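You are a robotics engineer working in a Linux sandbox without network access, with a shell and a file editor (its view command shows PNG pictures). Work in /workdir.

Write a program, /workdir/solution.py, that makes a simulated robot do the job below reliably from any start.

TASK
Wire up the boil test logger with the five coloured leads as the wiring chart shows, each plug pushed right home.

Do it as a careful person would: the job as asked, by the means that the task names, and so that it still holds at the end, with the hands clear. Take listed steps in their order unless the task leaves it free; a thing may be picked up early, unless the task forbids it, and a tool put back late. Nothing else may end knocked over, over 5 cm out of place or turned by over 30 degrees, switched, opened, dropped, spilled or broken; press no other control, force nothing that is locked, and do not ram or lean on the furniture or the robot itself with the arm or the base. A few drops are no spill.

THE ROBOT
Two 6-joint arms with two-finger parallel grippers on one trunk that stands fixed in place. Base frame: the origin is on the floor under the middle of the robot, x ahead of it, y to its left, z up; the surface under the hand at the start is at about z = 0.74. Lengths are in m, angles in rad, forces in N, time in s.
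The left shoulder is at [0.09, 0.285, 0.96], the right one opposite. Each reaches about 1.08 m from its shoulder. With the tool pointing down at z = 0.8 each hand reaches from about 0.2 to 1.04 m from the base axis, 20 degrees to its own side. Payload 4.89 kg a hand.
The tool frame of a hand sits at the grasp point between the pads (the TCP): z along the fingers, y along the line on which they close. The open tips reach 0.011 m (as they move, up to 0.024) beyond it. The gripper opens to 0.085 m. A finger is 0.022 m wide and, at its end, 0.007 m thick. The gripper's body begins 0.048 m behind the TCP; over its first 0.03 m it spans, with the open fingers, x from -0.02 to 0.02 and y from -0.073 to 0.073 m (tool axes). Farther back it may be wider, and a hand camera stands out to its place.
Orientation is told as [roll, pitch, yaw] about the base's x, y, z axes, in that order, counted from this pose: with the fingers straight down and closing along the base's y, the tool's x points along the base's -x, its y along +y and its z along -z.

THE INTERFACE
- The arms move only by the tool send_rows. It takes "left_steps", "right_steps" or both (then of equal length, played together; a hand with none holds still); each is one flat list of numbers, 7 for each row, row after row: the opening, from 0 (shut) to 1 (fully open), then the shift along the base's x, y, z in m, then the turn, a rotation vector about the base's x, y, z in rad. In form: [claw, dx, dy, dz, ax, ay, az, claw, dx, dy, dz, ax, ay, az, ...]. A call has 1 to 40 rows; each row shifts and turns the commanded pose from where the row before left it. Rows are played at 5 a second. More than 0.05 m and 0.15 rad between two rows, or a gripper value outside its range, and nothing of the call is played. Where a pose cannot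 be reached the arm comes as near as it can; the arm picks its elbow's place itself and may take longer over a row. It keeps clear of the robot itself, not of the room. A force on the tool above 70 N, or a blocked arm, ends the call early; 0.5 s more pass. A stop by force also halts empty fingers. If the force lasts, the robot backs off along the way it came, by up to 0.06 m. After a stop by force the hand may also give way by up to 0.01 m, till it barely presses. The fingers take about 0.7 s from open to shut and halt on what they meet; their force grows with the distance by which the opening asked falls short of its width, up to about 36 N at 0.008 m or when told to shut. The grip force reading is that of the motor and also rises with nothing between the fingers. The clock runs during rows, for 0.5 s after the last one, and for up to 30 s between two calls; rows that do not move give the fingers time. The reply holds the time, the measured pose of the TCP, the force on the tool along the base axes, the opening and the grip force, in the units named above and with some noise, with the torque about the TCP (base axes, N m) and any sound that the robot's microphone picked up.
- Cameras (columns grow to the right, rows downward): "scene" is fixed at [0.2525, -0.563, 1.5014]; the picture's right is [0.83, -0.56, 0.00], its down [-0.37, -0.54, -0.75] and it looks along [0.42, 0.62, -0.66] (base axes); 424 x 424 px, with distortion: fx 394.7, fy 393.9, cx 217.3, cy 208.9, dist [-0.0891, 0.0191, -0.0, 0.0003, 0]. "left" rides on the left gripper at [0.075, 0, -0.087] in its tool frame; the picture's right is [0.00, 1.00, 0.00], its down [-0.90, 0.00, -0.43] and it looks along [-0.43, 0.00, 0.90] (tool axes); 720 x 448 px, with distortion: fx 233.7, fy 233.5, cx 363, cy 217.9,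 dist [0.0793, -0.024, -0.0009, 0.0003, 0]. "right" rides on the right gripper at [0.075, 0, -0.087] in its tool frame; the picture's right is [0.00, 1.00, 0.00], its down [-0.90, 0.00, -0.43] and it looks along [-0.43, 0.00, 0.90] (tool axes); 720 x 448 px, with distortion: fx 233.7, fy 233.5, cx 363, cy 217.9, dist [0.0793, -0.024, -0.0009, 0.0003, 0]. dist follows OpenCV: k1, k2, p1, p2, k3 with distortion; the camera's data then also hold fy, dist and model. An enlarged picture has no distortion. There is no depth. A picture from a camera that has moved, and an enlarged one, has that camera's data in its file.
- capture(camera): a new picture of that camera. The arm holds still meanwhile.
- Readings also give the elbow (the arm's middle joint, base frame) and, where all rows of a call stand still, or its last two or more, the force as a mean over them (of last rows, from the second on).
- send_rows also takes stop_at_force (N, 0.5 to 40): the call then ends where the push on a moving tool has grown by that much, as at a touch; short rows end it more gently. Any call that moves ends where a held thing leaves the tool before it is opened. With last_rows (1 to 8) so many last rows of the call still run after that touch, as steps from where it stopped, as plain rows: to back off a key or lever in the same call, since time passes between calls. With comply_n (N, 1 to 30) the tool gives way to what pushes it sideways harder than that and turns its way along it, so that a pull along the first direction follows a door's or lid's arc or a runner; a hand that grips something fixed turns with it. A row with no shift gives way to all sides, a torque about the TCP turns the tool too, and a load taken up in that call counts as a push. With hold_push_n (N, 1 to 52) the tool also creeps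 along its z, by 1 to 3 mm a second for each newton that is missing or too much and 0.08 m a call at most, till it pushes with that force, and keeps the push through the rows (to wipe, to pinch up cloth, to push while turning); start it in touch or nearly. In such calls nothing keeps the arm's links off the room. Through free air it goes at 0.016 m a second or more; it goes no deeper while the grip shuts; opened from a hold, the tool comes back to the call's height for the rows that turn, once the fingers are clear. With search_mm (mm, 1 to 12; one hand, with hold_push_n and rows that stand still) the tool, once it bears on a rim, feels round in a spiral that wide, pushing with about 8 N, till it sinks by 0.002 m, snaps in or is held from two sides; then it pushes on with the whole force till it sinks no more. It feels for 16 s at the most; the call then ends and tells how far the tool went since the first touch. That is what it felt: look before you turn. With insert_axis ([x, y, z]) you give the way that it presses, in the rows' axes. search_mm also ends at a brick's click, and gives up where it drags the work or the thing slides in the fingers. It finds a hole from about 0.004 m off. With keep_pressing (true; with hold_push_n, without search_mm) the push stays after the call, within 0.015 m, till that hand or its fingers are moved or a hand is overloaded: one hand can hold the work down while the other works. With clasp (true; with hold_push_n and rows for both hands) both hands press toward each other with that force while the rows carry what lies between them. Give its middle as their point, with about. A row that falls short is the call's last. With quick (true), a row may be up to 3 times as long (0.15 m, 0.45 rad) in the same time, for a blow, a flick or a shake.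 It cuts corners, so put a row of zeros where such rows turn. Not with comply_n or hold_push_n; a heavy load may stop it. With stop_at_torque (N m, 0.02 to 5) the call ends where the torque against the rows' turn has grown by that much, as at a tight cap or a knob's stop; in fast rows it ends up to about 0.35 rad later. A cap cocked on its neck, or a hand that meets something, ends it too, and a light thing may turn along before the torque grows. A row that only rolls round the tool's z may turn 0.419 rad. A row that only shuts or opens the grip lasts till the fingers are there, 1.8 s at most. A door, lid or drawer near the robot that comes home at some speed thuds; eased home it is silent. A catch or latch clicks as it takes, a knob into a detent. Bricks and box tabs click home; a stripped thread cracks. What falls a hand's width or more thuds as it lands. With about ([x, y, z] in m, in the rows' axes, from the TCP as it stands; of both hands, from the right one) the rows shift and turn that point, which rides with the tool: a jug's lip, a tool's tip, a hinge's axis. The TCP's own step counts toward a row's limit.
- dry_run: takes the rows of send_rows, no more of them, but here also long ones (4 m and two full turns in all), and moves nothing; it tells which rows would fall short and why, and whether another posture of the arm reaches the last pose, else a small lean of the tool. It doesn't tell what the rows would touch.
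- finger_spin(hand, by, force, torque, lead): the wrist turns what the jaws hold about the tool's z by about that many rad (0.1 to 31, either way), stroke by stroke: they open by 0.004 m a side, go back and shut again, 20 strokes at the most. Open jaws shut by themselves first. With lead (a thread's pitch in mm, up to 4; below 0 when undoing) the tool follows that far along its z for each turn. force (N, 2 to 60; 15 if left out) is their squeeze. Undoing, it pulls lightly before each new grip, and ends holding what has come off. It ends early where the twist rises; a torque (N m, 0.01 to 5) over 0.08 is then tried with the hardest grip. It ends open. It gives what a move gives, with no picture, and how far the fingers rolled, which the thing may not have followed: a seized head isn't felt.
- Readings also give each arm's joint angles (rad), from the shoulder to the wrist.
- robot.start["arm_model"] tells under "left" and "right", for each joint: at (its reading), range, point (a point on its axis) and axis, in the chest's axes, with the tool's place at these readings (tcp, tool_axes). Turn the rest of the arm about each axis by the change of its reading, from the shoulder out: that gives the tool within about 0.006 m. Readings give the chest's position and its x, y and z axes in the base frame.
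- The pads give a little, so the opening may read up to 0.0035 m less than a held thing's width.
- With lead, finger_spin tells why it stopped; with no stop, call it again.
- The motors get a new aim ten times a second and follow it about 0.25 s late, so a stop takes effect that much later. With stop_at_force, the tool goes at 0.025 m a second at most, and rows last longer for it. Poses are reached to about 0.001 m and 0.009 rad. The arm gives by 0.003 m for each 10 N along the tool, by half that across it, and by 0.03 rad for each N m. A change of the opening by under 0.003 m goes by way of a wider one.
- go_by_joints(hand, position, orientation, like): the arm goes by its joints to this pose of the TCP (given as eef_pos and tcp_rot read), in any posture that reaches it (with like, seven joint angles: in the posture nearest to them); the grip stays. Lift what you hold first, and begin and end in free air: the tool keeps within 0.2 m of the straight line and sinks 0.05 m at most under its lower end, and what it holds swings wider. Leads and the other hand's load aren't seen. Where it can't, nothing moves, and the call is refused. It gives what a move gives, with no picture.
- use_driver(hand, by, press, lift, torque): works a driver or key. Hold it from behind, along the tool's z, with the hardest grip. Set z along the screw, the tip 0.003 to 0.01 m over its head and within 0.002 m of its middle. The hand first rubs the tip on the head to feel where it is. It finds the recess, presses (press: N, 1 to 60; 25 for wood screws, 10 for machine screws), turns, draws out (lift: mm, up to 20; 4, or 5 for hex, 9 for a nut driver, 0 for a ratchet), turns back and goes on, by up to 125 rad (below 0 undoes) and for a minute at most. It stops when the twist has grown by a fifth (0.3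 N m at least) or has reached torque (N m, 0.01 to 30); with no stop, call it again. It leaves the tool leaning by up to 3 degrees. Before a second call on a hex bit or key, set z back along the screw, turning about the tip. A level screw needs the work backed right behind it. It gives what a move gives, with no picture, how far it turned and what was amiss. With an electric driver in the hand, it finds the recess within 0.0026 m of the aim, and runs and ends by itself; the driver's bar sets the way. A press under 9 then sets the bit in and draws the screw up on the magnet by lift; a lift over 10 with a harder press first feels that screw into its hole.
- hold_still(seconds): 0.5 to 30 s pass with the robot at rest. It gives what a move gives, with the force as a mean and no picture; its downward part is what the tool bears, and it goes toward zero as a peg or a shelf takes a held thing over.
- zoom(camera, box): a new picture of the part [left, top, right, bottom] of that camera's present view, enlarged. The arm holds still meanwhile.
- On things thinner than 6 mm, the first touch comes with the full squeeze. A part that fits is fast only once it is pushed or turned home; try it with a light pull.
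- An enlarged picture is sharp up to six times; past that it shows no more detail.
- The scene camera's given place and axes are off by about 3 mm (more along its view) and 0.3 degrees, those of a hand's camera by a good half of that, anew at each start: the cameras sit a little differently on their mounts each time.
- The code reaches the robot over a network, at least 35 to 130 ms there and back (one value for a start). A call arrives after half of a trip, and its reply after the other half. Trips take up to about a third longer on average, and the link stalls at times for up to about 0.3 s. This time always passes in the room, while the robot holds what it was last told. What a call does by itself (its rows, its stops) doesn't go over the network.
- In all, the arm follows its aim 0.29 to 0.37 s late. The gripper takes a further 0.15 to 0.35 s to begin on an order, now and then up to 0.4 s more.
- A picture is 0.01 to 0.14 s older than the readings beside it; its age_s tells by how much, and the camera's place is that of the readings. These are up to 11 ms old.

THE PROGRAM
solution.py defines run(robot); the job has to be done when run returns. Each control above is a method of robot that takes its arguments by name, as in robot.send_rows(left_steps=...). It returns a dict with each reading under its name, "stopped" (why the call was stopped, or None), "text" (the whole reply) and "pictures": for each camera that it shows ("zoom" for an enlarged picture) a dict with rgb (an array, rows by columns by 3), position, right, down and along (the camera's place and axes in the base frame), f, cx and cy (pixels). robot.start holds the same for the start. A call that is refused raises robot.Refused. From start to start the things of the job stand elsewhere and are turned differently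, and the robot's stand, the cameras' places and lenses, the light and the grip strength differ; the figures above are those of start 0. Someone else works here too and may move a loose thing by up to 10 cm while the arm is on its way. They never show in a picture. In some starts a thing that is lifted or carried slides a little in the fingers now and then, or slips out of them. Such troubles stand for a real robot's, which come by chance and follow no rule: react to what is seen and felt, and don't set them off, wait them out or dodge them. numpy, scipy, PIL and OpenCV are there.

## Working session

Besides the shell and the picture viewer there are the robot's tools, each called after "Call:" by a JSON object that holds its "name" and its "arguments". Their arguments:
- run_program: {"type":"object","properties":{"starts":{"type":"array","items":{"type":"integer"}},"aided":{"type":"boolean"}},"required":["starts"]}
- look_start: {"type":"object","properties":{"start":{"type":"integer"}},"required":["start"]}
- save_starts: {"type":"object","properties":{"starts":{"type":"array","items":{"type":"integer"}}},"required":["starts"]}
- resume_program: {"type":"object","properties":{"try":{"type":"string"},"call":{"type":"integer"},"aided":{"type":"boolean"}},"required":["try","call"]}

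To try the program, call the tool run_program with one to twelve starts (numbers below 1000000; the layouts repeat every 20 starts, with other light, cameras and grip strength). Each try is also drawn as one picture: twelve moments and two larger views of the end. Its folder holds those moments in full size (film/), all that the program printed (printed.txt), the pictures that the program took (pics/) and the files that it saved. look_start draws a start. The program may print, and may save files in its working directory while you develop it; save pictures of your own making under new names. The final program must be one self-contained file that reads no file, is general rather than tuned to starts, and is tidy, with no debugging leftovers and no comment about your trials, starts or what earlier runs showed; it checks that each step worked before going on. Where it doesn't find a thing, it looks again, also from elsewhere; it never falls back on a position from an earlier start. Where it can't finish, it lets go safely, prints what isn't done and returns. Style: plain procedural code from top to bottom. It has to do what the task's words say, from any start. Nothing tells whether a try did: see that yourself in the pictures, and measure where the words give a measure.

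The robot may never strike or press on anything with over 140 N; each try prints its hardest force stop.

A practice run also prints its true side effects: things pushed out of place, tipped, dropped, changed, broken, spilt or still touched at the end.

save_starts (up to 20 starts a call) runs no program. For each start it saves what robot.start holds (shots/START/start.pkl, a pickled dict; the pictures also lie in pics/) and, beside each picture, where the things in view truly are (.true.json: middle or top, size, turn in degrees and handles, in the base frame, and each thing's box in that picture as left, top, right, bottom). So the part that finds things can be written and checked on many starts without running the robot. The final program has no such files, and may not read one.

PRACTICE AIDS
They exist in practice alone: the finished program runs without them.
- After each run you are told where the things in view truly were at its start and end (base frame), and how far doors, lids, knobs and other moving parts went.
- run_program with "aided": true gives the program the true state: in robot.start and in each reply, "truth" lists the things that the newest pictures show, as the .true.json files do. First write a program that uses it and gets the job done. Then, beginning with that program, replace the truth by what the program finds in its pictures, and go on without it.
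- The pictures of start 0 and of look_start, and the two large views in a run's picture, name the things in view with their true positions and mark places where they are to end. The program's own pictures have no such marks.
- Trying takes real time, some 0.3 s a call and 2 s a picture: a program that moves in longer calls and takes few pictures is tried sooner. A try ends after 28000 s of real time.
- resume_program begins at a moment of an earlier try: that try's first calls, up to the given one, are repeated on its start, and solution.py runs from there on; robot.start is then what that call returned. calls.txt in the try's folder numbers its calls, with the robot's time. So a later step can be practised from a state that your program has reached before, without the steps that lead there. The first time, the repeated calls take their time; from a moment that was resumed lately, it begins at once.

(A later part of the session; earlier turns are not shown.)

View /workdir/v/a.png

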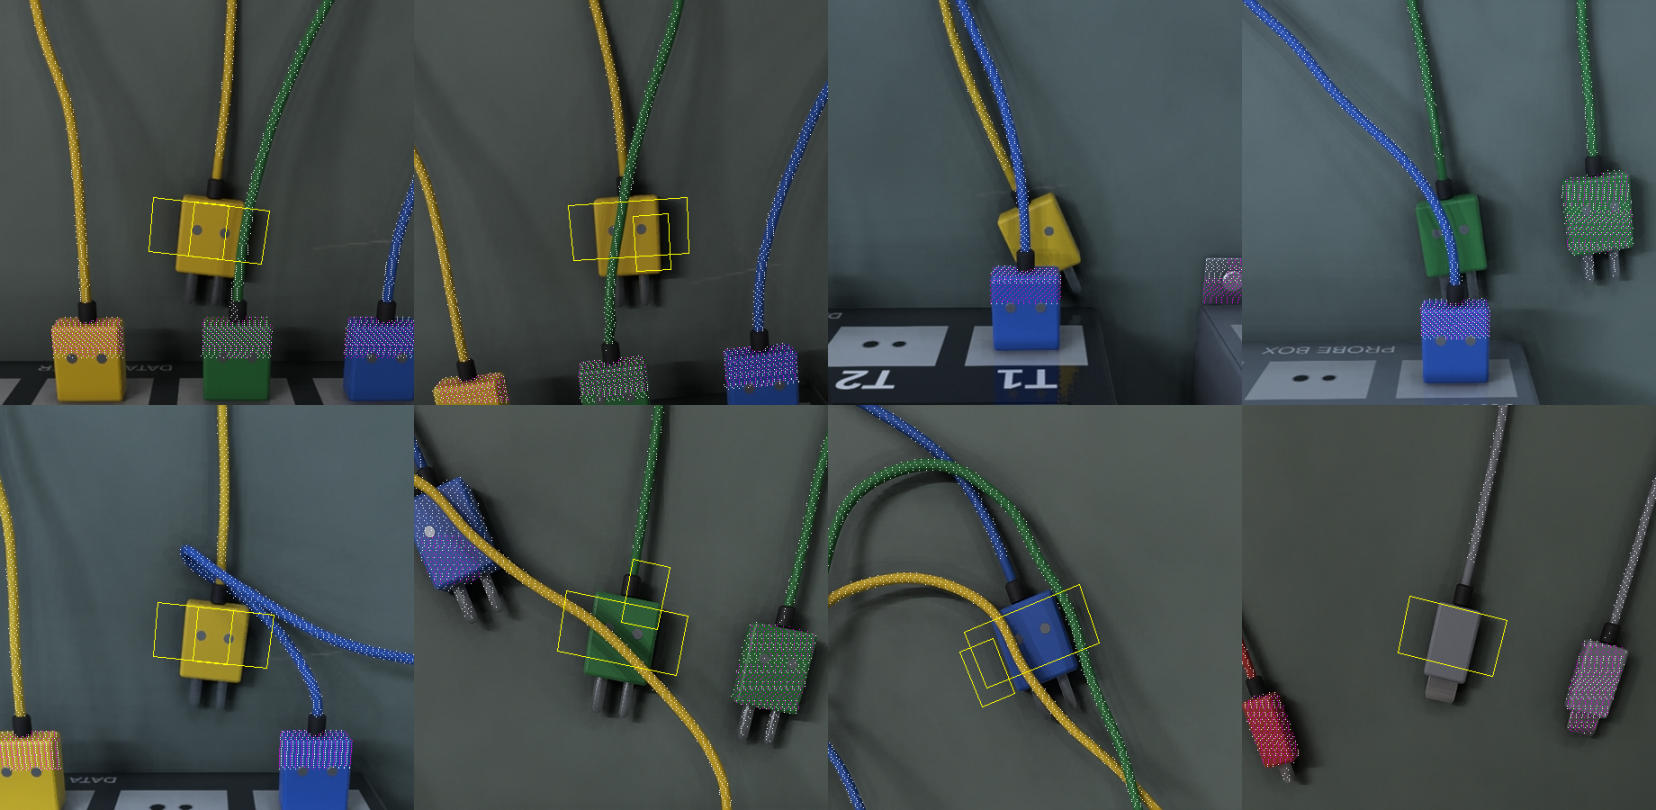

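```bash
cd /workdir && ls && cat build.sh && wc -l src/*.py && cat src/10_head.py src/15_debug.py src/20_geom.py src/30_arm.py
```

```text
__pycache__
build.sh
cam.py
core.py
data
lg.py
lib0.py
mont.py
pics
pv.py
runs
shots
solution.py
src
start0
surv.py
t1.py
t10.py
t11.py
t12.py
t2.py
t3.py
t4.py
t5.py
t6.py
t7.py
t8.py
t9.py
v
#!/bin/bash
cd /workdir; cat src/[0-8]*.py > core.py; cat core.py src/${1:-90_run.py} > solution.py; python3 -m py_compile solution.py
   56 src/10_head.py
   13 src/15_debug.py
   74 src/20_geom.py
  116 src/30_arm.py
  162 src/40_panel.py
   89 src/50_plugs.py
   74 src/55_fit.py
  266 src/60_grasp.py
  144 src/70_insert.py
  122 src/80_plan.py
   26 src/90_run.py
   77 src/91_aided.py
   16 src/92_collect.py
 1235 total
"""Wires the boil test logger: five coloured leads, ten plugs, as the wiring chart shows."""
import itertools

import cv2
import numpy as np
from scipy import ndimage
from scipy.optimize import least_squares, minimize
from scipy.spatial.transform import Rotation

# ---------------------------------------------------------------- the things (lengths in m)

WIRING = {"blue": ("WATER", "T1"), "yellow": ("FLAME", "T3"), "green": ("AIR", "T2"),
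          "grey": ("DATA", "SCALE"), "red": ("OUT", "DC")}

# The panel frame: origin at the logger's middle socket, x into the boxes, y to the left, z up.
SOCKETS = {"WATER": 0.325, "FLAME": 0.270, "AIR": 0.215, "T1": 0.110, "T2": 0.055, "T3": 0.0,
           "SCALE": -0.055, "DC": -0.110, "DATA": -0.225, "OUT": -0.345}
SOCKET_HEIGHT = 0.040
PLATE = (0.044, 0.034)
# Each box: y from, y to, top, colour of its face.
BOXES = [(0.185, 0.355, 0.045, (100, 105, 115)), (-0.140, 0.140, 0.080, (30, 32, 38)),
         (-0.280, -0.170, 0.050, (175, 175, 178)), (-0.380, -0.310, 0.045, (175, 75, 15))]

# The plug frame: origin in the middle of the body, x toward the pins, z up.
THERMO = dict(size=(0.030, 0.025, 0.013), pin=0.014, pin_width=0.016, holes=(0.0055, -0.0055))
PLUGS = {"blue": THERMO, "yellow": THERMO, "green": THERMO,
         "grey": dict(size=(0.028, 0.017, 0.010), pin=0.009, pin_width=0.012, holes=(0.0,)),
         "red": dict(size=(0.028, 0.013, 0.013), pin=0.010, pin_width=0.0055, holes=(0.0,))}
# The leads' colours against the bench: logarithms of red over green and of blue over green.
TINTS = {"blue": (-0.45, 0.72), "yellow": (0.29, -1.41), "green": (-0.68, -0.53), "grey": (0.07, 0.13), "red": (1.21, -0.02)}
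COLOUR_OF = {socket: colour for colour, pair in WIRING.items() for socket in pair}
BOOT_LENGTH, BOOT_RADIUS, CABLE_RADIUS, ROUNDING = 0.008, 0.0033, 0.00175, 0.0012
LEAD_LENGTH = 0.33

# ---------------------------------------------------------------- the robot

HANDS = ("left", "right")
SIDE = {"left": 1, "right": -1}
BENCH_GUESS = 0.74
FULL_OPEN = 0.085
FINGER_REACH = 0.024
CAMERA_PLACE = np.array([0.075, 0.0, -0.087])
TOOL_DOWN = np.diag([-1.0, 1.0, -1.0])
UP = np.array([0.0, 0.0, 1.0])


# ---------------------------------------------------------------- the method

HAND_OF = {"blue": "left", "yellow": "left", "green": "left", "grey": "right", "red": "right"}
# How far a plug may be from a guess at its pose: shifts along and turns about its own axes.
LYING = [0.003, 0.003, 0.0002, 0.005, 0.005, 0.1]
IN_FINGERS = [0.003, 0.001, 0.003, 0, 0.1, 0]
STAND_OFF = 0.010
HOME_GAP = 0.0012
MOST_SETBACKS = 8
SNAG = 6


import json, pickle  #dbg
LOG = dict(lines=[], pics=[], state=None)  #dbg
def note(*words):  #dbg
    state = LOG["state"]  #dbg
    LOG["lines"].append(f"{state['reading']['time_s']:5.0f} p{len(LOG['pics']) - 1} " + " ".join(str(w) for w in words))  #dbg
    open("log.txt", "w").write("\n".join(LOG["lines"]) + "\n")  #dbg
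def mm(v):  #dbg
    return np.round(np.asarray(v) * 1e3, 1).tolist()  #dbg
def keep_picture(state, hand, pic):  #dbg
    LOG["pics"].append(dict({k: v for k, v in pic.items() if k != "rgb"}, hand=hand, bench=state["bench_shade"].get(hand), tool=measured(state, hand), origin=state["origin"], yaw=state["yaw"], filled=set(state["filled"])))  #dbg
    pickle.dump(LOG["pics"], open("pics.pkl", "wb"))  #dbg

# ---------------------------------------------------------------- geometry and cameras

def turn(roll=0.0, pitch=0.0, yaw=0.0):
    return Rotation.from_euler("xyz", [roll, pitch, yaw]).as_matrix()


def tool_axes(roll=0.0, pitch=0.0, yaw=0.0):
    return turn(roll, pitch, yaw) @ TOOL_DOWN


def wrap(angle):
    return (angle + np.pi) % (2 * np.pi) - np.pi


def camera_axes(pic):
    return np.array([pic["right"], pic["down"], pic["along"]], float)


def remounted(pic, error):
    """The picture with its camera shifted and turned by the error of its mount."""
    axes = camera_axes(pic)
    right, down, along = Rotation.from_rotvec(error[3:]).as_matrix().T @ axes
    return dict(pic, position=pic["position"] + error[:3] @ axes, right=right, down=down, along=along)


def slopes(pic, points):
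    local = (np.asarray(points, float) - pic["position"]) @ camera_axes(pic).T
    depth = np.maximum(local[..., 2], 1e-3)
    return local[..., 0] / depth, local[..., 1] / depth


def project(pic, points):
    x, y = slopes(pic, points)
    if "dist" in pic:
        k1, k2, p1, p2, k3 = pic["dist"]
        r2 = np.minimum(x * x + y * y, 3.5)
        gain = 1 + r2 * (k1 + r2 * (k2 + r2 * k3))
        x, y = (x * gain + 2 * p1 * x * y + p2 * (r2 + 2 * x * x),
                y * gain + 2 * p2 * x * y + p1 * (r2 + 2 * y * y))
    return np.stack([pic["f"] * x + pic["cx"], pic.get("fy", pic["f"]) * y + pic["cy"]], -1)


def in_picture(pic, pixels, margin=1):
    height, width = pic["rgb"].shape[:2]
    u, v = pixels[..., 0], pixels[..., 1]
    return (u >= margin) & (v >= margin) & (u < width - 1 - margin) & (v < height - 1 - margin)


def behind_open_fingers(pic, points):
    x, y = slopes(pic, points)
    x = np.abs(x)
    return ((y > 0.08) & (x > 0.29) & (x < 0.66)) | ((y > 0.31) & (x > 0.27)) | (y > 0.56)


def sample(image, pixels):
    """The image's values at an array of pixel places."""
    flat = np.asarray(pixels, np.float32).reshape(-1, 2)
    count = len(flat)
    flat = np.pad(flat, ((0, -count % 256), (0, 0))).reshape(-1, 256, 2)
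    values = cv2.remap(image, flat, None, cv2.INTER_LINEAR, borderMode=cv2.BORDER_REPLICATE)
    return values.reshape((-1,) + image.shape[2:])[:count].reshape(pixels.shape[:-1] + image.shape[2:])


def grid(first, second):
    return np.meshgrid(first, second, indexing="ij")



def rays(pic, pixels):
    """The unit directions of pixels of an enlarged picture."""
    flat = np.stack([(pixels[..., 0] - pic["cx"]) / pic["f"], (pixels[..., 1] - pic["cy"]) / pic["f"],
                     np.ones(pixels.shape[:-1])], -1)
    return flat @ camera_axes(pic) / np.linalg.norm(flat, axis=-1, keepdims=True)

# ---------------------------------------------------------------- moving and looking

def new_state(robot):
    """All that the program knows: the last readings, each hand's commanded pose, and what it has measured."""
    start = robot.start
    return dict(robot=robot, reading=start,
                aim={hand: dict(at=np.array(start[hand + "_eef_pos"], float),
                                axes=tool_axes(*start[hand + "_tcp_rot"]), opening=FULL_OPEN) for hand in HANDS},
                mount={hand: np.zeros(6) for hand in HANDS}, bench_shade={}, working=None,
                loose={colour: [] for colour in WIRING}, filled=set(), setbacks=dict.fromkeys(SOCKETS, 0))


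def measured(state, hand):
    reading = state["reading"]
    return np.array(reading[hand + "_eef_pos"], float), tool_axes(*reading[hand + "_tcp_rot"])


def force(state, hand):
    return np.array(state["reading"][hand + "_force"], float)


def rows_to(state, hand, at=None, axes=None, opening=None, step=0.035, swing=0.12):
    """Rows that take the commanded pose straight to the given one."""
    aim = state["aim"][hand]
    at = aim["at"] if at is None else np.asarray(at, float)
    axes = aim["axes"] if axes is None else axes
    opening = aim["opening"] if opening is None else opening
    shift, rotation = at - aim["at"], Rotation.from_matrix(axes @ aim["axes"].T).as_rotvec()
    count = int(np.ceil(max(np.linalg.norm(shift) / step, np.linalg.norm(rotation) / swing, 1e-3)))
    aim.update(at=at, axes=axes, opening=opening)
    return [[opening / FULL_OPEN, *(shift / count), *(rotation / count)]] * count


def still_rows(state, hand, count):
    return [[state["aim"][hand]["opening"] / FULL_OPEN, 0, 0, 0, 0, 0, 0]] * count


def play(state, hand, rows, **options):
    """Sends rows to one hand. False if they were cut short; the aim is then where the hand stands."""
    aim = state["aim"][hand]
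    for first in range(0, len(rows), 40):
        steps = [float(value) for row in rows[first:first + 40] for value in row]
        state["reading"] = state["robot"].send_rows(**{hand + "_steps": steps}, **options)
        head = state["reading"]["text"].split("time_s")[0].strip()  #dbg
        if head and "as much as was asked" not in head and head not in LOG.setdefault("heads", set()):  #dbg
            LOG["heads"].add(head); note("TEXT", head.replace("\n", " ")[:300])  #dbg
        if state["reading"]["stopped"]:
            aim["at"], axes = measured(state, hand)
            if np.any(np.array(rows)[:, 4:]) or "hold_push_n" in options:
                aim["axes"] = axes
            return False
    return True


def move(state, hand, at=None, axes=None, opening=None, step=0.035, settle=2):
    """Goes straight to a pose, and once more if the hand isn't measured there. False if it didn't get there."""
    aim = state["aim"][hand]
    at, axes = aim["at"] if at is None else np.asarray(at, float), aim["axes"] if axes is None else axes
    for _ in range(2):
        if not play(state, hand, rows_to(state, hand, at, axes, opening, step) + still_rows(state, hand, settle)):
            return False
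        now_at, now_axes = measured(state, hand)
        if np.linalg.norm(now_at - at) < 0.006 and Rotation.from_matrix(now_axes @ axes.T).magnitude() < 0.02:
            return True
        note("off", mm(now_at - at), Rotation.from_matrix(now_axes @ axes.T).as_rotvec().round(3), at.round(3))  #dbg
        aim.update(at=now_at, axes=now_axes)
    return False


def feel(state, hand, at, limit, axes=None, step=0.005):
    """Moves slowly and stops at a touch of limit (N). False if it stopped short."""
    return play(state, hand, rows_to(state, hand, at, axes, step=step), stop_at_force=limit)


def trim(state, hand, point, goal, within=0.0004, tries=3):
    """Nudges the hand until a point of the tool frame is measured at the goal. Gives the distance left."""
    for attempt in range(tries + 1):
        at, axes = measured(state, hand)
        error = goal - (at + axes @ point)
        if np.linalg.norm(error) < within or attempt == tries or np.linalg.norm(error) > 0.01:
            return np.linalg.norm(error)
        play(state, hand, rows_to(state, hand, state["aim"][hand]["at"] + (0.7 if attempt else 0.9) * error) + still_rows(state, hand, 1))


def set_fingers(state, hand, opening):
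    state["aim"][hand]["opening"] = opening
    play(state, hand, still_rows(state, hand, 5))
    return state["reading"][hand + "_gripper_width"]


def look(state, hand):
    pic = state["robot"].capture(camera=hand)["pictures"][hand]
    return remounted(pic, state["mount"][hand])


def hand_camera(state, hand):
    """The hand's camera as it stands now, without taking a picture."""
    first = state["robot"].start["pictures"][hand]
    first_at = np.array(state["robot"].start[hand + "_eef_pos"], float)
    at, axes = measured(state, hand)
    change = axes @ tool_axes(*state["robot"].start[hand + "_tcp_rot"]).T
    return dict(first, position=at + change @ (first["position"] - first_at),
                **{name: change @ first[name] for name in ("right", "down", "along")})


def look_closely(state, hand, point, half_width):
    """An enlarged picture round a point, reaching half_width (m) to either side."""
    camera = remounted(hand_camera(state, hand), state["mount"][hand])
    height, width = camera["rgb"].shape[:2]
    half = np.clip(camera["f"] * half_width / np.linalg.norm(point - camera["position"]), width / 12, width / 3)
    half = np.array([half, half * height / width])
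    middle = np.clip(project(camera, point), half, np.array([width, height]) - half)
    box = [int(value) for value in np.r_[middle - half, middle + half]]
    return remounted(state["robot"].zoom(camera=hand, box=box)["pictures"]["zoom"], state["mount"][hand])
```

```bash
cd /workdir && cat src/40_panel.py src/50_plugs.py src/55_fit.py
```

```text
# ---------------------------------------------------------------- finding the sockets

def panel_pattern():
    """Points over the fronts of the boxes, in the panel frame, and their colours."""
    y, z = (a.ravel() for a in grid(np.arange(-0.378, 0.355, 0.006), np.arange(-0.033, 0.022, 0.006)))
    colour = np.full((len(y), 3), np.nan)
    for low, high, _, face in BOXES:
        colour[(y > low) & (y < high)] = face
    for place in SOCKETS.values():
        colour[(abs(y - place) < PLATE[0] / 2) & (abs(z) < PLATE[1] / 2)] = (145, 147, 150)
    keep = ~np.isnan(colour[:, 0])
    return np.stack([0 * y, y, z], -1)[keep], colour[keep]


def panel_likeness(pics, points, colours):
    """How well the pictures show those colours at each set of points (sets by points by 3)."""
    total, weight = 0.0, 0.0
    for pic in pics:
        pixels = project(pic, points)
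        seen = (in_picture(pic, pixels) & ~behind_open_fingers(pic, points))[..., None].astype(np.float32)
        count = seen.sum((1, 2)) + 1e-6
        found = sample(pic["rgb"], pixels).astype(np.float32)
        found = (found - (found * seen).sum(1, keepdims=True) / count[:, None, None]) * seen
        wanted = (colours - (colours * seen).sum(1, keepdims=True) / count[:, None, None]) * seen
        spread = np.sqrt((found ** 2).sum((1, 2)) * (wanted ** 2).sum((1, 2))) + 1e-6
        total, weight = total + count * (found * wanted).sum((1, 2)) / spread, weight + count
    return total / np.maximum(weight, 0.35 * len(pics) * len(colours))


def find_panel(pics):
    """The row of boxes as (x, y, yaw) of the panel frame, or None."""
    points, colours = panel_pattern()
    colours = colours.astype(np.float32)

    def likeness(poses, every=1):
        poses = np.atleast_2d(poses)
        heading = np.stack([-np.sin(poses[:, 2]), np.cos(poses[:, 2]), 0 * poses[:, 2]], -1)
        origin = np.c_[poses[:, :2], np.full(len(poses), BENCH_GUESS + SOCKET_HEIGHT)]
        some = points[::every]
        placed = origin[:, None] + some[None, :, 1:2] * heading[:, None] + some[None, :, 2:] * UP
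        return panel_likeness(pics, placed, colours[::every])

    poses = np.array(list(itertools.product(np.arange(0.6, 1.03, 0.01), np.arange(-0.2, 0.33, 0.012),
                                            np.arange(-0.2, 0.21, 0.04))))
    scores = np.concatenate([likeness(part, 7) for part in np.array_split(poses, 40)])
    fits = [minimize(lambda pose: -likeness(pose)[0], start, method="Nelder-Mead",
                     options=dict(initial_simplex=start + np.r_[[[0, 0, 0]], np.diag([0.01, 0.01, 0.04])],
                                  xatol=5e-4, fatol=1e-3))
            for start in poses[np.argsort(-scores)[:10]]]
    best = min(fits, key=lambda fit: fit.fun)
    note(f"panel at {np.round(best.x, 3)}, likeness {-best.fun:.2f}")  #dbg
    return best.x if -best.fun > 0.7 else None


def on_panel(state, point):
    """A point of the panel frame in the base frame."""
    return state["origin"] + np.asarray(point, float) @ turn(yaw=state["yaw"]).T


def in_panel(state, point):
    """A point of the base frame in the panel frame."""
    return (np.asarray(point, float) - state["origin"]) @ turn(yaw=state["yaw"])


def hole_places(socket):
    return [np.array([0.0, SOCKETS[socket] + offset, 0.0]) for offset in PLUGS[COLOUR_OF[socket]]["holes"]]


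def find_holes(state, pic, socket, half_width=0.021, half_height=0.014):
    """Where a socket's holes appear on the panel, from left to right; none unless all are seen as dark spots."""
    pitch = 0.00025
    rows, columns = round(half_height / pitch), round(half_width / pitch)
    down, across = grid(np.arange(-rows, rows + 1) * pitch, np.arange(-columns, columns + 1) * pitch)
    points = on_panel(state, np.stack([0 * down, SOCKETS[socket] - across, -down], -1))
    middle = (np.abs(down) < 0.55 * half_height) & (np.abs(across) < 0.65 * half_width)
    pixels = project(pic, points)
    if not in_picture(pic, pixels).all() or behind_open_fingers(pic, points[middle]).any():
        return []
    grey = sample(pic["rgb"], pixels).astype(np.float32).mean(-1)
    light, dark = np.percentile(grey, 60), grey[middle].min()
    if dark > 0.7 * light:
        return []
    spots, _ = ndimage.label(grey < (light + dark) / 2)
    rim = np.r_[spots[0], spots[-1], spots[:, 0], spots[:, -1]]
    darkness = np.clip(2 * (light - grey) / (light - dark) - 0.5, 0, 1)
    holes = [np.tensordot(weights / weights.sum(), points, 2)
             for spot in range(1, spots.max() + 1) if spot not in rim and 8e-6 < (spots == spot).sum() * pitch ** 2 < 1.3e-4
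             for weights in [darkness * ndimage.binary_dilation(spots == spot, iterations=4)]]
    return sorted(holes, key=lambda hole: -hole[1]) if len(holes) == len(hole_places(socket)) else []


def fit_panel_and_mounts(state, views):
    """Fits the panel's pose and the errors of both camera mounts to the holes seen in the views."""
    sightings = []
    for hand, pic in views:
        view = remounted(pic, state["mount"][hand])
        seen = [(socket, place, project(view, hole)) for socket in SOCKETS
                for place, hole in zip(hole_places(socket), find_holes(state, view, socket))]
        if seen:
            sightings.append((hand, pic, *map(np.array, zip(*seen))))

    def adopt(values):
        state.update(origin=values[:3], yaw=values[3], mount=dict(left=values[4:10], right=values[10:]))

    def misses():
        return [project(remounted(pic, state["mount"][hand]), on_panel(state, places)) - pixels
                for hand, pic, _, places, pixels in sightings]

    def residuals(values):
        adopt(values)
        return np.concatenate([miss.ravel() for miss in misses()] + [values[4:] * 50])

    start = np.r_[state["origin"], state["yaw"], state["mount"]["left"], state["mount"]["right"]]
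    adopt(least_squares(residuals, start, x_scale=1e-3, loss="soft_l1", f_scale=0.3).x)
    counts = dict.fromkeys(SOCKETS, 0)
    for (_, _, sockets, _, _), miss in zip(sightings, misses()):
        for socket in set(sockets[np.linalg.norm(miss, axis=1) < 1.0]):
            counts[socket] += 1
    note("fit", np.round(state["origin"], 4), round(state["yaw"], 4), np.round(state["mount"]["left"] * 1e3, 1), np.round(state["mount"]["right"] * 1e3, 1), list(counts.values()), np.concatenate(misses()).std().round(2))  #dbg
    return counts


def park(state, hand):
    """Takes a hand up and out to its own side, clear of the things and of the other arm."""
    at = state["aim"][hand]["at"]
    play(state, hand, rows_to(state, hand, [at[0], at[1], max(at[2], BENCH_GUESS + 0.16)]))
    move(state, hand, [0.5, 0.42 * SIDE[hand], BENCH_GUESS + 0.3], tool_axes(), FULL_OPEN, settle=3)


def survey_panel(state):
    """Finds the boxes from afar, then measures the sockets and the camera mounts from close by."""
    pics = [state["robot"].start["pictures"][hand] for hand in HANDS]
    pose = find_panel(pics)
    for x, y, pitch in ((0.55, 0.2, -0.6), (0.62, 0.3, -0.7), (0.48, 0.16, -0.5)):
        if pose is not None:
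            break
        for hand in HANDS:
            move(state, hand, [x, y * SIDE[hand], BENCH_GUESS + 0.25], tool_axes(pitch=pitch))
        pose = find_panel([look(state, hand) for hand in HANDS])
    if pose is None:
        return False
    state.update(origin=np.r_[pose[:2], BENCH_GUESS + SOCKET_HEIGHT], yaw=pose[2])
    # Each view: y in the panel frame, distance from the panel, height, roll, pitch, yaw.
    stations = dict(left=[(0.27, 0.08, 0.06, 0, -0.6, 0), (0.24, 0.07, 0.04, 0, -0.4, 0.5), (0.16, 0.07, 0.07, 0.45, -0.8, 0),
                          (0.09, 0.08, 0.03, 0, -0.15, -0.5), (0.03, 0.07, 0.06, -0.45, -0.7, 0)],
                    right=[(-0.32, 0.08, 0.06, 0, -0.6, 0), (-0.25, 0.07, 0.04, 0, -0.4, -0.5), (-0.17, 0.07, 0.07, -0.45, -0.8, 0),
                           (-0.11, 0.08, 0.03, 0, -0.15, 0.5), (-0.03, 0.07, 0.06, 0.45, -0.7, 0)])
    views = []
    park(state, "right")
    for aside in (0.0, 0.03):
        for hand in HANDS:
            for y, distance, height, roll, pitch, yaw in stations[hand]:
                move(state, hand, on_panel(state, [-distance - aside, y - aside, height]),
                     tool_axes(roll, pitch, yaw + state["yaw"]), FULL_OPEN, settle=3)
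                views.append((hand, state["robot"].capture(camera=hand)["pictures"][hand]))
            park(state, hand)
        if min(fit_panel_and_mounts(state, views).values()) >= 2:
            state["bench"] = state["origin"][2] - SOCKET_HEIGHT
            return True
    return False



# ---------------------------------------------------------------- finding the plugs

def shades(pic, blur=1.0):
    """Per pixel: the logarithms of red over green, of blue over green, and of green."""
    red, green, blue = np.log(cv2.GaussianBlur(pic["rgb"].astype(np.float32), (0, 0), blur) + 3).transpose(2, 0, 1)
    return np.stack([red - green, blue - green, green], -1)


def look_at_plugs(state, hand, point, half_width):
    """An enlarged picture with the bench's shade, taken from the picture itself if that shows mostly bench."""
    pic = look_closely(state, hand, point, half_width)
    x, y = grid(np.arange(-0.6, -0.025, 0.004), np.arange(-0.7, 0.7, 0.004))
    points = on_panel(state, np.stack([x, y, 0 * x - SOCKET_HEIGHT], -1))
    pixels = project(pic, points)
    seen = in_picture(pic, pixels) & ~behind_open_fingers(pic, points)
    if half_width > 0.1 and seen.any():
        state["bench_shade"][hand] = np.median(sample(shades(pic), pixels[seen]), axis=0)
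    keep_picture(state, hand, pic)  #dbg
    return dict(pic, bench=state["bench_shade"][hand])


def colour_maps(shade):
    """From shades counted from the bench's: how much each pixel looks like each lead, and like a black boot."""
    maps = {}
    for colour, tint in TINTS.items():
        along = shade[..., :2] @ np.array(tint) / np.dot(tint, tint)
        across = np.abs(shade[..., :2] @ np.array([tint[1], -tint[0]])) / np.dot(tint, tint)
        if colour == "grey":
            maps[colour] = np.clip((along - 0.35) / 0.4, 0, 1) * (along < 2.2) * (across < 0.55) * (shade[..., 2] > -0.6)
        else:
            maps[colour] = np.clip((along - 0.2) / 0.3, 0, 1) * (across < 0.5 * along)
    black = (np.hypot(shade[..., 0] - 0.1, shade[..., 1] - 0.08) < 0.25) & (shade[..., 0] + shade[..., 1] > 0.07)
    maps["boot"] = np.clip((-shade[..., 2] - 0.3) / 0.35, 0, 1) * black
    return {name: values.astype(np.float32) for name, values in maps.items()}


def top_view(state, pic, x, y, height):
    """The colour maps over a grid of the panel frame, at a height above the bench; 0 where the bench is not seen."""
    points = on_panel(state, np.stack([x, y, 0 * x + height - SOCKET_HEIGHT], -1))
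    pixels = project(pic, points)
    seen = in_picture(pic, pixels) & ~behind_open_fingers(pic, points) & (x < -0.002)
    shade = sample(shades(pic), pixels) - pic["bench"]
    bench = (seen & (np.hypot(shade[..., 0], shade[..., 1]) < 0.06)).astype(np.float32)
    reach = 0.012 / abs(x[1, 0] - x[0, 0])
    shade[..., 2] -= cv2.GaussianBlur(shade[..., 2] * bench, (0, 0), reach) / (cv2.GaussianBlur(bench, (0, 0), reach) + 0.01)
    return {name: values * seen for name, values in colour_maps(shade).items()}


def plug_stencils(colour, yaw, pitch):
    """Weights, each summing to 1, of a lying plug's body, of the bench round it, of its boot and of its cable."""
    length, width, _ = PLUGS[colour]["size"]
    x, y = grid(*[np.arange(-26, 27) * pitch] * 2)
    along, across = x * np.cos(yaw) + y * np.sin(yaw), np.abs(y * np.cos(yaw) - x * np.sin(yaw))
    outside = np.maximum(np.abs(along) - length / 2, across - width / 2)
    behind = -along - length / 2
    parts = [outside < -0.0005, (outside > 0.003) & (outside < 0.007) & ((behind < 0) | (across > 0.005)),
             (behind > 0.002) & (behind < BOOT_LENGTH - 0.0005) & (across < 0.0025),
             (behind > BOOT_LENGTH + 0.001) & (behind < BOOT_LENGTH + 0.008) & (across < 0.002)]
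    return [(part / part.sum()).astype(np.float32) for part in parts]


def spot_plugs(state, pic, colours):
    """The plugs of these colours that lie on the bench in a picture, each with a score of about 1 at best."""
    pitch = 0.00125
    x, y = grid(np.arange(-0.6, 0.03, pitch), np.arange(-0.7, 0.7, pitch))
    inside = in_picture(pic, project(pic, on_panel(state, np.stack([x, y, 0 * x - SOCKET_HEIGHT], -1))))
    part = np.ix_(inside.any(1), inside.any(0))
    x, y = x[part], y[part]
    maps = top_view(state, pic, x, y, 0.006)
    yaws = np.linspace(-np.pi, np.pi, 48, endpoint=False)
    found = []
    for colour in colours:
        own = maps[colour]
        others = 0.6 * np.max([maps[name] for name in WIRING if name != colour], axis=0) * (1 - own)
        scores = []
        for yaw in yaws:
            body, round_it, boot, cable = plug_stencils(colour, yaw, pitch)
            layers = [(own, 0.65 * body - 0.6 * round_it + 0.12 * cable), (others, 0.4 * body + 0.15 * boot),
                      (maps["boot"], 0.25 * boot)]
            scores.append(sum(cv2.filter2D(layer, -1, weights, borderType=cv2.BORDER_CONSTANT) for layer, weights in layers))
        best, which = np.max(scores, axis=0), np.argmax(scores, axis=0)
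        while best.max() > 0.56:
            cell = np.unravel_index(best.argmax(), best.shape)
            at = on_panel(state, [x[cell], y[cell], PLUGS[colour]["size"][2] / 2 - SOCKET_HEIGHT])
            found.append(dict(colour=colour, at=at, axes=turn(yaw=yaws[which[cell]] + state["yaw"]), score=float(best[cell])))
            best[np.hypot(x - x[cell], y - y[cell]) < 0.02] = 0
    return found


def body_gap(colour, at, axes, pic, pixels):
    """How far the rays of these pixels pass outside a plug's body; below 0 where they go through it."""
    edges = [[1, 0, 0], [0, 1, 0], [0, 0, 1], [1, 1, 0], [1, -1, 0], [1, 0, 1], [1, 0, -1], [0, 1, 1], [0, 1, -1]]
    normals = np.cross((rays(pic, pixels) @ axes)[..., None, :], edges)
    normals /= np.linalg.norm(normals, axis=-1, keepdims=True) + 1e-9
    core = np.array(PLUGS[colour]["size"]) / 2 - ROUNDING
    return (np.abs(normals @ ((pic["position"] - at) @ axes)) - np.abs(normals) @ core).max(-1) - ROUNDING


def colour_picture(pic, colour):
    """About 1 where a close picture shows the colour, and less elsewhere."""
    shade = shades(pic, 1.5) - pic["bench"]
    if colour != "grey":
        return colour_maps(shade)[colour]
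    return (np.clip(shade[..., 1] / 0.07, -0.5, 2.2) * (np.hypot(shade[..., 0], shade[..., 1]) < 0.3)).astype(np.float32)


def outline_edges(colour, at, axes, pic, likeness, reach):
    """The pixels where the colour ends, within reach of the expected outline; and how many places were searched."""
    size = np.array(PLUGS[colour]["size"])
    scale = pic["f"] / np.linalg.norm(at - pic["position"])
    corners = np.array(list(itertools.product((-0.5, 0.5), repeat=3))) * (size - ROUNDING / 2)
    hull = cv2.convexHull(project(pic, at + corners @ axes.T).astype(np.float32))[:, 0]
    places, normals = [], []
    for start, end in zip(hull, np.roll(hull, -1, 0)):
        length = np.linalg.norm(end - start)
        for share in np.arange(0.001 * scale, length - 0.001 * scale, 0.0007 * scale) / max(length, 1):
            places.append(start + share * (end - start))
            normals.append(np.array([end[1] - start[1], start[0] - end[0]]) / length)
    places, normals = np.reshape(places, (-1, 2)), np.reshape(normals, (-1, 2))
    boot = project(pic, at - np.outer(size[0] / 2 + np.linspace(0, 0.012, 7), axes[:, 0]))
    clear = np.linalg.norm(places[:, None] - boot, axis=-1).min(1) > (BOOT_RADIUS + 0.0007) * scale
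    keep = clear & in_picture(pic, places, 3)
    if not keep.any():
        return np.zeros((0, 2)), 1
    offsets = np.arange(-reach - 0.0005, reach + 0.0005, 0.00005) * scale
    lines = places[keep, None] + offsets[:, None] * normals[keep, None]
    fall = -20 * ndimage.gaussian_filter1d(sample(likeness, lines), 5, axis=1, order=1, mode="nearest")
    steepest = fall[:, 10:-10].argmax(1) + 10
    return lines[np.arange(len(lines)), steepest][fall[:, 10:-10].max(1) > 0.35], int(clear.sum())


def fit_plug(plug, pics, spread):
    """Fits a plug's pose to its outline in the pictures, from a guess that is good to spread (shifts and turns
    in the plug's frame). Its agreement is the share of the outline that is found where that pose puts it."""
    colour, at, axes = plug["colour"], plug["at"], plug["axes"]
    likenesses = [colour_picture(pic, colour) for pic in pics]

    def pose(values):
        change = values * spread
        return at + axes @ change[:3], axes @ Rotation.from_rotvec(change[3:]).as_matrix()

    def gaps(values):
        return np.concatenate([body_gap(colour, *pose(values), pic, pixels) for pic, (pixels, _) in zip(pics, edges)])

    def residuals(values):
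        misses = gaps(values) / tolerance
        return np.r_[np.sign(misses) * np.sqrt(np.log1p(misses ** 2)) * tolerance / 0.0004, values]

    best = None
    for reaches in ((0.0015, 0.001, 0.0008), (0.004, 0.003, 0.002, 0.001, 0.0008), (0.009, 0.006, 0.003, 0.0015, 0.0008)):
        values = np.zeros(6)
        for reach in reaches:
            tolerance = reach / 5
            edges = [outline_edges(colour, *pose(values), pic, likeness, reach) for pic, likeness in zip(pics, likenesses)]
            values = least_squares(residuals, values, max_nfev=15).x
        agreement = (np.abs(gaps(values)) < 0.0005).sum() / sum(count for _, count in edges)
        if best is None or agreement > best["agreement"] + 0.05:
            best = dict(colour=colour, at=pose(values)[0], axes=pose(values)[1], agreement=agreement)
        if best["agreement"] > 0.85:
            break
    return best
```

```bash
cd /workdir && cat src/60_grasp.py
```

```text
# ---------------------------------------------------------------- taking hold of things

def heading(thing):
    return np.arctan2(thing["axes"][1, 0], thing["axes"][0, 0])


def rise(state, hand):
    """Straight up, until the fingertips are higher than the boxes."""
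    at = state["aim"][hand]["at"]
    if at[2] < state["bench"] + 0.155:
        play(state, hand, rows_to(state, hand, [at[0], at[1], at[2] + 0.02], step=0.01)
             + rows_to(state, hand, [at[0], at[1], max(at[2] + 0.02, state["bench"] + 0.16)]))


def work_with(state, hand):
    if state["working"] not in (None, hand):
        park(state, state["working"])
    state["working"] = hand


def look_down(state, hand, eye, pitch, target, half_width):
    """A picture of the bench round target (x, y) with the camera at eye (x, y, height), in the panel frame."""
    work_with(state, hand)
    rise(state, hand)
    axes = tool_axes(0, pitch, state["yaw"])
    move(state, hand, on_panel(state, np.array(eye) - SOCKET_HEIGHT * UP) - axes @ CAMERA_PLACE, axes, FULL_OPEN,
         step=0.045, settle=3)
    return look_at_plugs(state, hand, on_panel(state, [*target, -SOCKET_HEIGHT]), half_width)


def hand_points(opening):
    """Points over the fingers, the gripper and its camera, in the tool frame."""
    # Each part: height above the fingertips, x from, x to, half its width.
    parts = [(0.0, -0.011, 0.011, opening / 2 + 0.007), (0.02, -0.012, 0.012, opening / 2 + 0.016),
             (0.045, -0.0135, 0.0135, opening / 2 + 0.025), (0.072, -0.02, 0.02, 0.065), (0.1, -0.02, 0.02, 0.065),
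             (0.105, -0.04, 0.04, 0.03), (0.09, 0.05, 0.1, 0.025), (0.13, 0.05, 0.11, 0.025)]
    return np.array([[x, y, FINGER_REACH - height] for height, front, back, half in parts
                     for x in np.linspace(front, back, 4) for y in np.linspace(-half, half, 13)])


def has_room(state, tips, axes, opening):
    """Whether the hand, its fingertips at that place, is clear of the boxes and of the plugs in their sockets."""
    x, y, z = in_panel(state, tips + (hand_points(opening) - FINGER_REACH * UP) @ axes.T).T
    hits = (x > 0.025) & (z < 0.13)
    for low, high, top, _ in BOXES:
        hits |= (x > -0.003) & (y > low - 0.005) & (y < high + 0.005) & (z < top + 0.006)
    for socket in state["filled"]:
        length, width, height = PLUGS[COLOUR_OF[socket]]["size"]
        hits |= (x > -length - BOOT_LENGTH - 0.005) & (abs(y - SOCKETS[socket]) < width / 2 + 0.004) & (z < height / 2 + 0.004)
    return not hits.any()


def surroundings(state, pic, plug):
    """Points round a plug where a picture from above shows leads: "all", "foreign" ones, and other plugs ("solid")."""
    middle = in_panel(state, plug["at"])
    x, y = grid(*[centre + np.arange(-0.11, 0.11, 0.0008) for centre in middle[:2]])
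    maps = top_view(state, pic, x, y, middle[2] + SOCKET_HEIGHT)
    points = on_panel(state, np.stack([x, y, 0 * x + middle[2]], -1))
    kind = PLUGS[plug["colour"]]
    local = (points - plug["at"]) @ plug["axes"]
    ahead, behind, across = local[..., 0] - kind["size"][0] / 2, -local[..., 0] - kind["size"][0] / 2, abs(local[..., 1])
    body = body_gap(plug["colour"], plug["at"], plug["axes"], pic, project(pic, points)) < 0.0015
    # Bare pins, screws and the edge of the boot pass for grey.
    maps["grey"][((ahead > -0.002) & (ahead < kind["pin"] + 0.004) & (across < kind["pin_width"] / 2 + 0.003))
                 | ((behind > -0.002) & (behind < BOOT_LENGTH + 0.003) & (across < 0.0055)) | (body & (kind is THERMO))] = 0
    own_cable = (maps[plug["colour"]] > 0.5) & ~body
    maps[plug["colour"]][body | ((behind > 0) & (behind < 0.016) & (across < 0.005))] = 0
    masks = {colour: ndimage.binary_opening(maps[colour] > 0.5, np.ones((2, 2))) for colour in WIRING}
    return dict(all=points[np.any(list(masks.values()), axis=0)], own=points[own_cable],
                foreign=points[np.any([mask for colour, mask in masks.items() if colour != plug["colour"]], axis=0)],
                solid=points[np.any([ndimage.binary_opening(mask, np.ones((12, 12))) for mask in masks.values()], axis=0)])


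def count_within(points, middle, yaw, half_length, half_width):
    """How many of the points lie in a rectangle, seen from above."""
    along, across, _ = ((points - middle) @ turn(yaw=yaw)).T
    return int(((abs(along) < half_length) & (abs(across) < half_width)).sum())


def way_in(state, grasp, cables):
    """The nearest place, as a shift from the grasp, where the shut fingertips can come down between the cables."""
    shifts = np.array([[x, y, 0] for x in np.arange(-0.036, 0.037, 0.003) for y in np.arange(-0.036, 0.037, 0.003)])
    shifts = shifts[np.argsort(np.linalg.norm(shifts, axis=1))] @ turn(yaw=grasp["yaw"]).T
    cables = cables[np.linalg.norm(cables - grasp["point"], axis=1) < 0.075]
    return next((shift for shift in shifts
                 if count_within(cables, grasp["point"] + shift, grasp["yaw"], 0.0145, 0.011) < 5
                 and has_room(state, *fingertips(grasp, grasp["parting"], shift), 0.0)), None)


def fingertips(grasp, height=None, shift=0.0):
    """The middle of the fingertips, with their lowest corner at the height, and the tool's axes."""
    height = grasp["height"] if height is None else height
    place = np.r_[grasp["point"][:2], height + 0.011 * abs(np.sin(grasp["lean"]))]
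    return place + shift, tool_axes(0, -grasp["lean"], grasp["yaw"])


def plan_grasp(state, plug, shown):
    """How to take the plug by its sides so that it can be pushed home; None if there is no way as it lies."""
    _, width, height = PLUGS[plug["colour"]]["size"]
    yaw, opening, bottom = heading(plug), width + 0.008, plug["at"][2] - height / 2
    if abs(wrap(yaw - state["yaw"])) > 2.0:
        return None
    crowded = count_within(shown["all"], plug["at"], yaw, 0.019, opening / 2 + 0.012) > 8
    for back, lean in itertools.product((0.002, 0.005), (0.15, 0.25) if crowded else (0.25, 0.4)):
        grasp = dict(point=plug["at"] - back * turn(yaw=yaw)[:, 0], yaw=yaw, lean=lean, opening=opening, entry=None,
                     height=bottom + (0.004 if crowded else 0.0012), parting=bottom + height + 0.0008)
        if count_within(shown["solid"], grasp["point"], yaw, 0.013, opening / 2 + 0.011) > 5:
            continue
        if crowded:
            grasp["entry"] = way_in(state, grasp, shown["all"])
        if has_room(state, *fingertips(grasp), opening) and (not crowded or grasp["entry"] is not None):
            note("grasp", lean, back, "crowded" if crowded else "", None if grasp["entry"] is None else mm(grasp["entry"] @ turn(yaw=yaw)))  #dbg
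            return grasp
    return None


def hover(state, hand, grasp):
    """From above the boxes to 45 mm over the place where the fingertips are to come down."""
    parting = grasp["entry"] is not None
    tips, axes = fingertips(grasp, shift=grasp["entry"] if parting else 0.0)
    at = tips - axes @ (FINGER_REACH * UP) + 0.045 * UP
    above = [at[0], at[1], max(at[2], state["bench"] + 0.16)]
    return (move(state, hand, above, axes, 0.0 if parting else grasp["opening"], settle=3)
            and move(state, hand, at, step=0.025))


def lower(state, hand, tips, axes):
    """Takes the fingertips gently down to a place. False if something is in the way."""
    def error():
        at, now_axes = measured(state, hand)
        return tips - (at + now_axes @ (FINGER_REACH * UP))

    if not feel(state, hand, state["aim"][hand]["at"] + error() + 0.004 * UP, 5, axes) and error()[2] < -0.005:
        note("blocked above", mm(error()))  #dbg
        return False
    feel(state, hand, state["aim"][hand]["at"] + error() + 0.001 * UP, 5, step=0.002)
    left = trim(state, hand, FINGER_REACH * UP, tips, within=0.0006, tries=2)
    note("down", mm(-error()), force(state, hand))  #dbg
    return left < 0.002 and force(state, hand)[2] < 12


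def close_on(state, hand, grasp):
    """From the hover: parts the cables if need be, lowers the fingers and shuts them. Gives the width held, or None."""
    if grasp["entry"] is not None:
        entry = grasp["entry"]
        tips, axes = fingertips(grasp, grasp["parting"], entry)
        if not lower(state, hand, tips, axes):
            return None
        if entry.any():
            at = state["aim"][hand]["at"] - entry
            beyond = -0.005 * entry / np.linalg.norm(entry) * has_room(state, tips - entry - 0.005 * entry / np.linalg.norm(entry), axes, 0.0)
            if not (feel(state, hand, at + beyond, 5) and feel(state, hand, at, 5)):
                return None
        set_fingers(state, hand, grasp["opening"])
    else:
        tips, axes = fingertips(grasp, shift=0.022 * UP)
        move(state, hand, tips - axes @ (FINGER_REACH * UP), axes)
        trim(state, hand, FINGER_REACH * UP, tips, within=0.001, tries=1)
    return set_fingers(state, hand, 0.0) if lower(state, hand, *fingertips(grasp)) else None


def let_go(state, hand, opening):
    set_fingers(state, hand, opening)
    rise(state, hand)


def in_world(state, hand, held):
    at, axes = measured(state, hand)
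    return dict(held, at=at + axes @ held["at"], axes=axes @ held["axes"])


def in_tool(state, hand, plug):
    at, axes = measured(state, hand)
    return dict(plug, at=(plug["at"] - at) @ axes, axes=axes.T @ plug["axes"])


def look_at_held(state, hand, plug):
    return look_at_plugs(state, hand, plug["at"] + 0.008 * plug["axes"][:, 0], 0.05)


def cable_over(plug, pic, rear, front, colours):
    """Whether a cable of one of the colours shows on the plug's top, between two distances from its middle."""
    _, width, height = PLUGS[plug["colour"]]["size"]
    along, across = grid(np.linspace(rear, front, 20), np.linspace(-width / 2, width / 2, 20))
    points = plug["at"] + np.stack([along, across, 0 * along + height / 2], -1) @ plug["axes"].T
    maps = colour_maps(sample(shades(pic, 2.0), project(pic, points)) - pic["bench"])
    share = max((maps[colour] > 0.9).mean() for colour in colours if colour != "grey")
    note("cable share", round(share, 2))  if share else 0  #dbg
    return share > 0.06


def grip_plug(state, hand, plug, grasp):
    """Takes a plug by its sides where it lies. Gives its pose in the tool frame; None if that failed."""
    colour = plug["colour"]
    if not hover(state, hand, grasp):
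        return None
    seen = fit_plug(plug, [look_at_plugs(state, hand, plug["at"], 0.05)], LYING)
    note("hover", mm((seen["at"] - plug["at"]) @ plug["axes"]), round(wrap(heading(seen) - heading(plug)), 3), round(seen["agreement"], 2))  #dbg
    if seen["agreement"] < 0.4 or np.linalg.norm(seen["at"] - plug["at"]) > 0.006:
        return None
    grasp = dict(grasp, point=grasp["point"] + seen["at"] - plug["at"], yaw=heading(seen))
    width = close_on(state, hand, grasp)
    note("width", width, force(state, hand))  #dbg
    if width is not None and abs(width - PLUGS[colour]["size"][1]) < 0.0013:
        sides = measured(state, hand)[1][:, 1]
        ahead = np.cross(sides, UP) / np.linalg.norm(np.cross(sides, UP))
        plug = dict(seen, axes=np.stack([ahead, sides, np.cross(ahead, sides)], -1))
        pic = look_at_held(state, hand, plug)
        seen = fit_plug(plug, [pic], [0.003, 0.002, 0.0001, 0, 0, 0])
        outline = fit_plug(seen, [pic], IN_FINGERS)
        note("gripped", mm((seen["at"] - plug["at"]) @ plug["axes"]), round(seen["agreement"], 2), "free", mm((outline["at"] - seen["at"]) @ plug["axes"]), Rotation.from_matrix(plug["axes"].T @ outline["axes"]).as_rotvec().round(3)[1], round(outline["agreement"], 2))  #dbg
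        if outline["agreement"] > 0.5 and not cable_over(seen, pic, -0.004, 0.006, set(WIRING) - {colour}):
            return dict(in_tool(state, hand, seen), outline=in_tool(state, hand, outline))
    set_fingers(state, hand, grasp["opening"])
    return None


def away_from_cables(grasp):
    """A sideways shift toward where the fingers came in between the cables."""
    across = turn(yaw=grasp["yaw"])[:, 1]
    return across * (0.0 if grasp["entry"] is None else np.clip(3 * grasp["entry"] @ across, -0.02, 0.02))


def cable_stretches(plug, own):
    """Places along a plug's cable, from its boot on, each with the direction toward the plug."""
    yaw = heading(plug)
    point = plug["at"] - (PLUGS[plug["colour"]]["size"][0] / 2 + 0.015) * turn(yaw=yaw)[:, 0]
    for _ in range(12):
        yield point, yaw
        point = point - 0.006 * turn(yaw=yaw)[:, 0]
        local = (own - point) @ turn(yaw=yaw)
        local = local[(abs(local[:, 0]) < 0.009) & (abs(local[:, 1]) < 0.005)]
        if len(local) > 30 and np.ptp(local[:, 0]) > 0.008:
            slope, offset = np.polyfit(local[:, 0], local[:, 1], 1)
            point, yaw = point + offset * turn(yaw=yaw)[:, 1], yaw + np.arctan(slope)


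def drag_by_cable(state, hand, plug, shown):
    """Draws a plug out backward by its own cable and turns it toward the panel. False if there is no room for that."""
    inward = turn(yaw=state["yaw"])[:, 0]
    for (point, yaw), lean in itertools.product(cable_stretches(plug, shown["own"]), (0.0, 0.15)):
        swing = np.clip(wrap(state["yaw"] - yaw), -1.6, 1.6)
        ahead = turn(yaw=yaw + swing / 2)[:, 0] if abs(swing) < 1.6 else inward
        at_boot = np.linalg.norm(point - plug["at"]) < 0.038
        grasp = dict(point=point, yaw=state["yaw"] + wrap(2 * (yaw + swing / 2 - state["yaw"])) / 2 - swing / 2, lean=lean,
                     opening=0.013, height=state["bench"] + (0.003 if at_boot and not lean else 0.001), parting=state["bench"] + 0.014)
        grasp["entry"] = way_in(state, grasp, shown["foreign"])
        if grasp["entry"] is None or count_within(shown["solid"], point, yaw, 0.013, 0.017) > 5:
            continue
        shift = away_from_cables(grasp) - 0.055 * ahead
        poses = [fingertips(dict(grasp, yaw=grasp["yaw"] + share * swing), shift=share * shift) for share in (0, 0.5, 1)]
        if all(has_room(state, *pose, grasp["opening"]) for pose in poses):
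            break
    else:
        return False
    note("drag", mm(np.linalg.norm(point - plug["at"])), lean, mm(grasp["entry"]), mm(shift), round(swing, 2))  #dbg
    if hover(state, hand, grasp) and close_on(state, hand, grasp) is not None:
        note("pinched", state["reading"][hand + "_gripper_width"])  #dbg
        for (tips, axes), lift in zip(poses + poses[-1:], (0.004, 0.005, 0.005, 0.002)):
            if not feel(state, hand, tips - axes @ (FINGER_REACH * UP) + lift * UP, 6, axes):
                note("drag stopped", state["reading"]["stopped"])  #dbg
                break
    let_go(state, hand, grasp["opening"])
    return True
```

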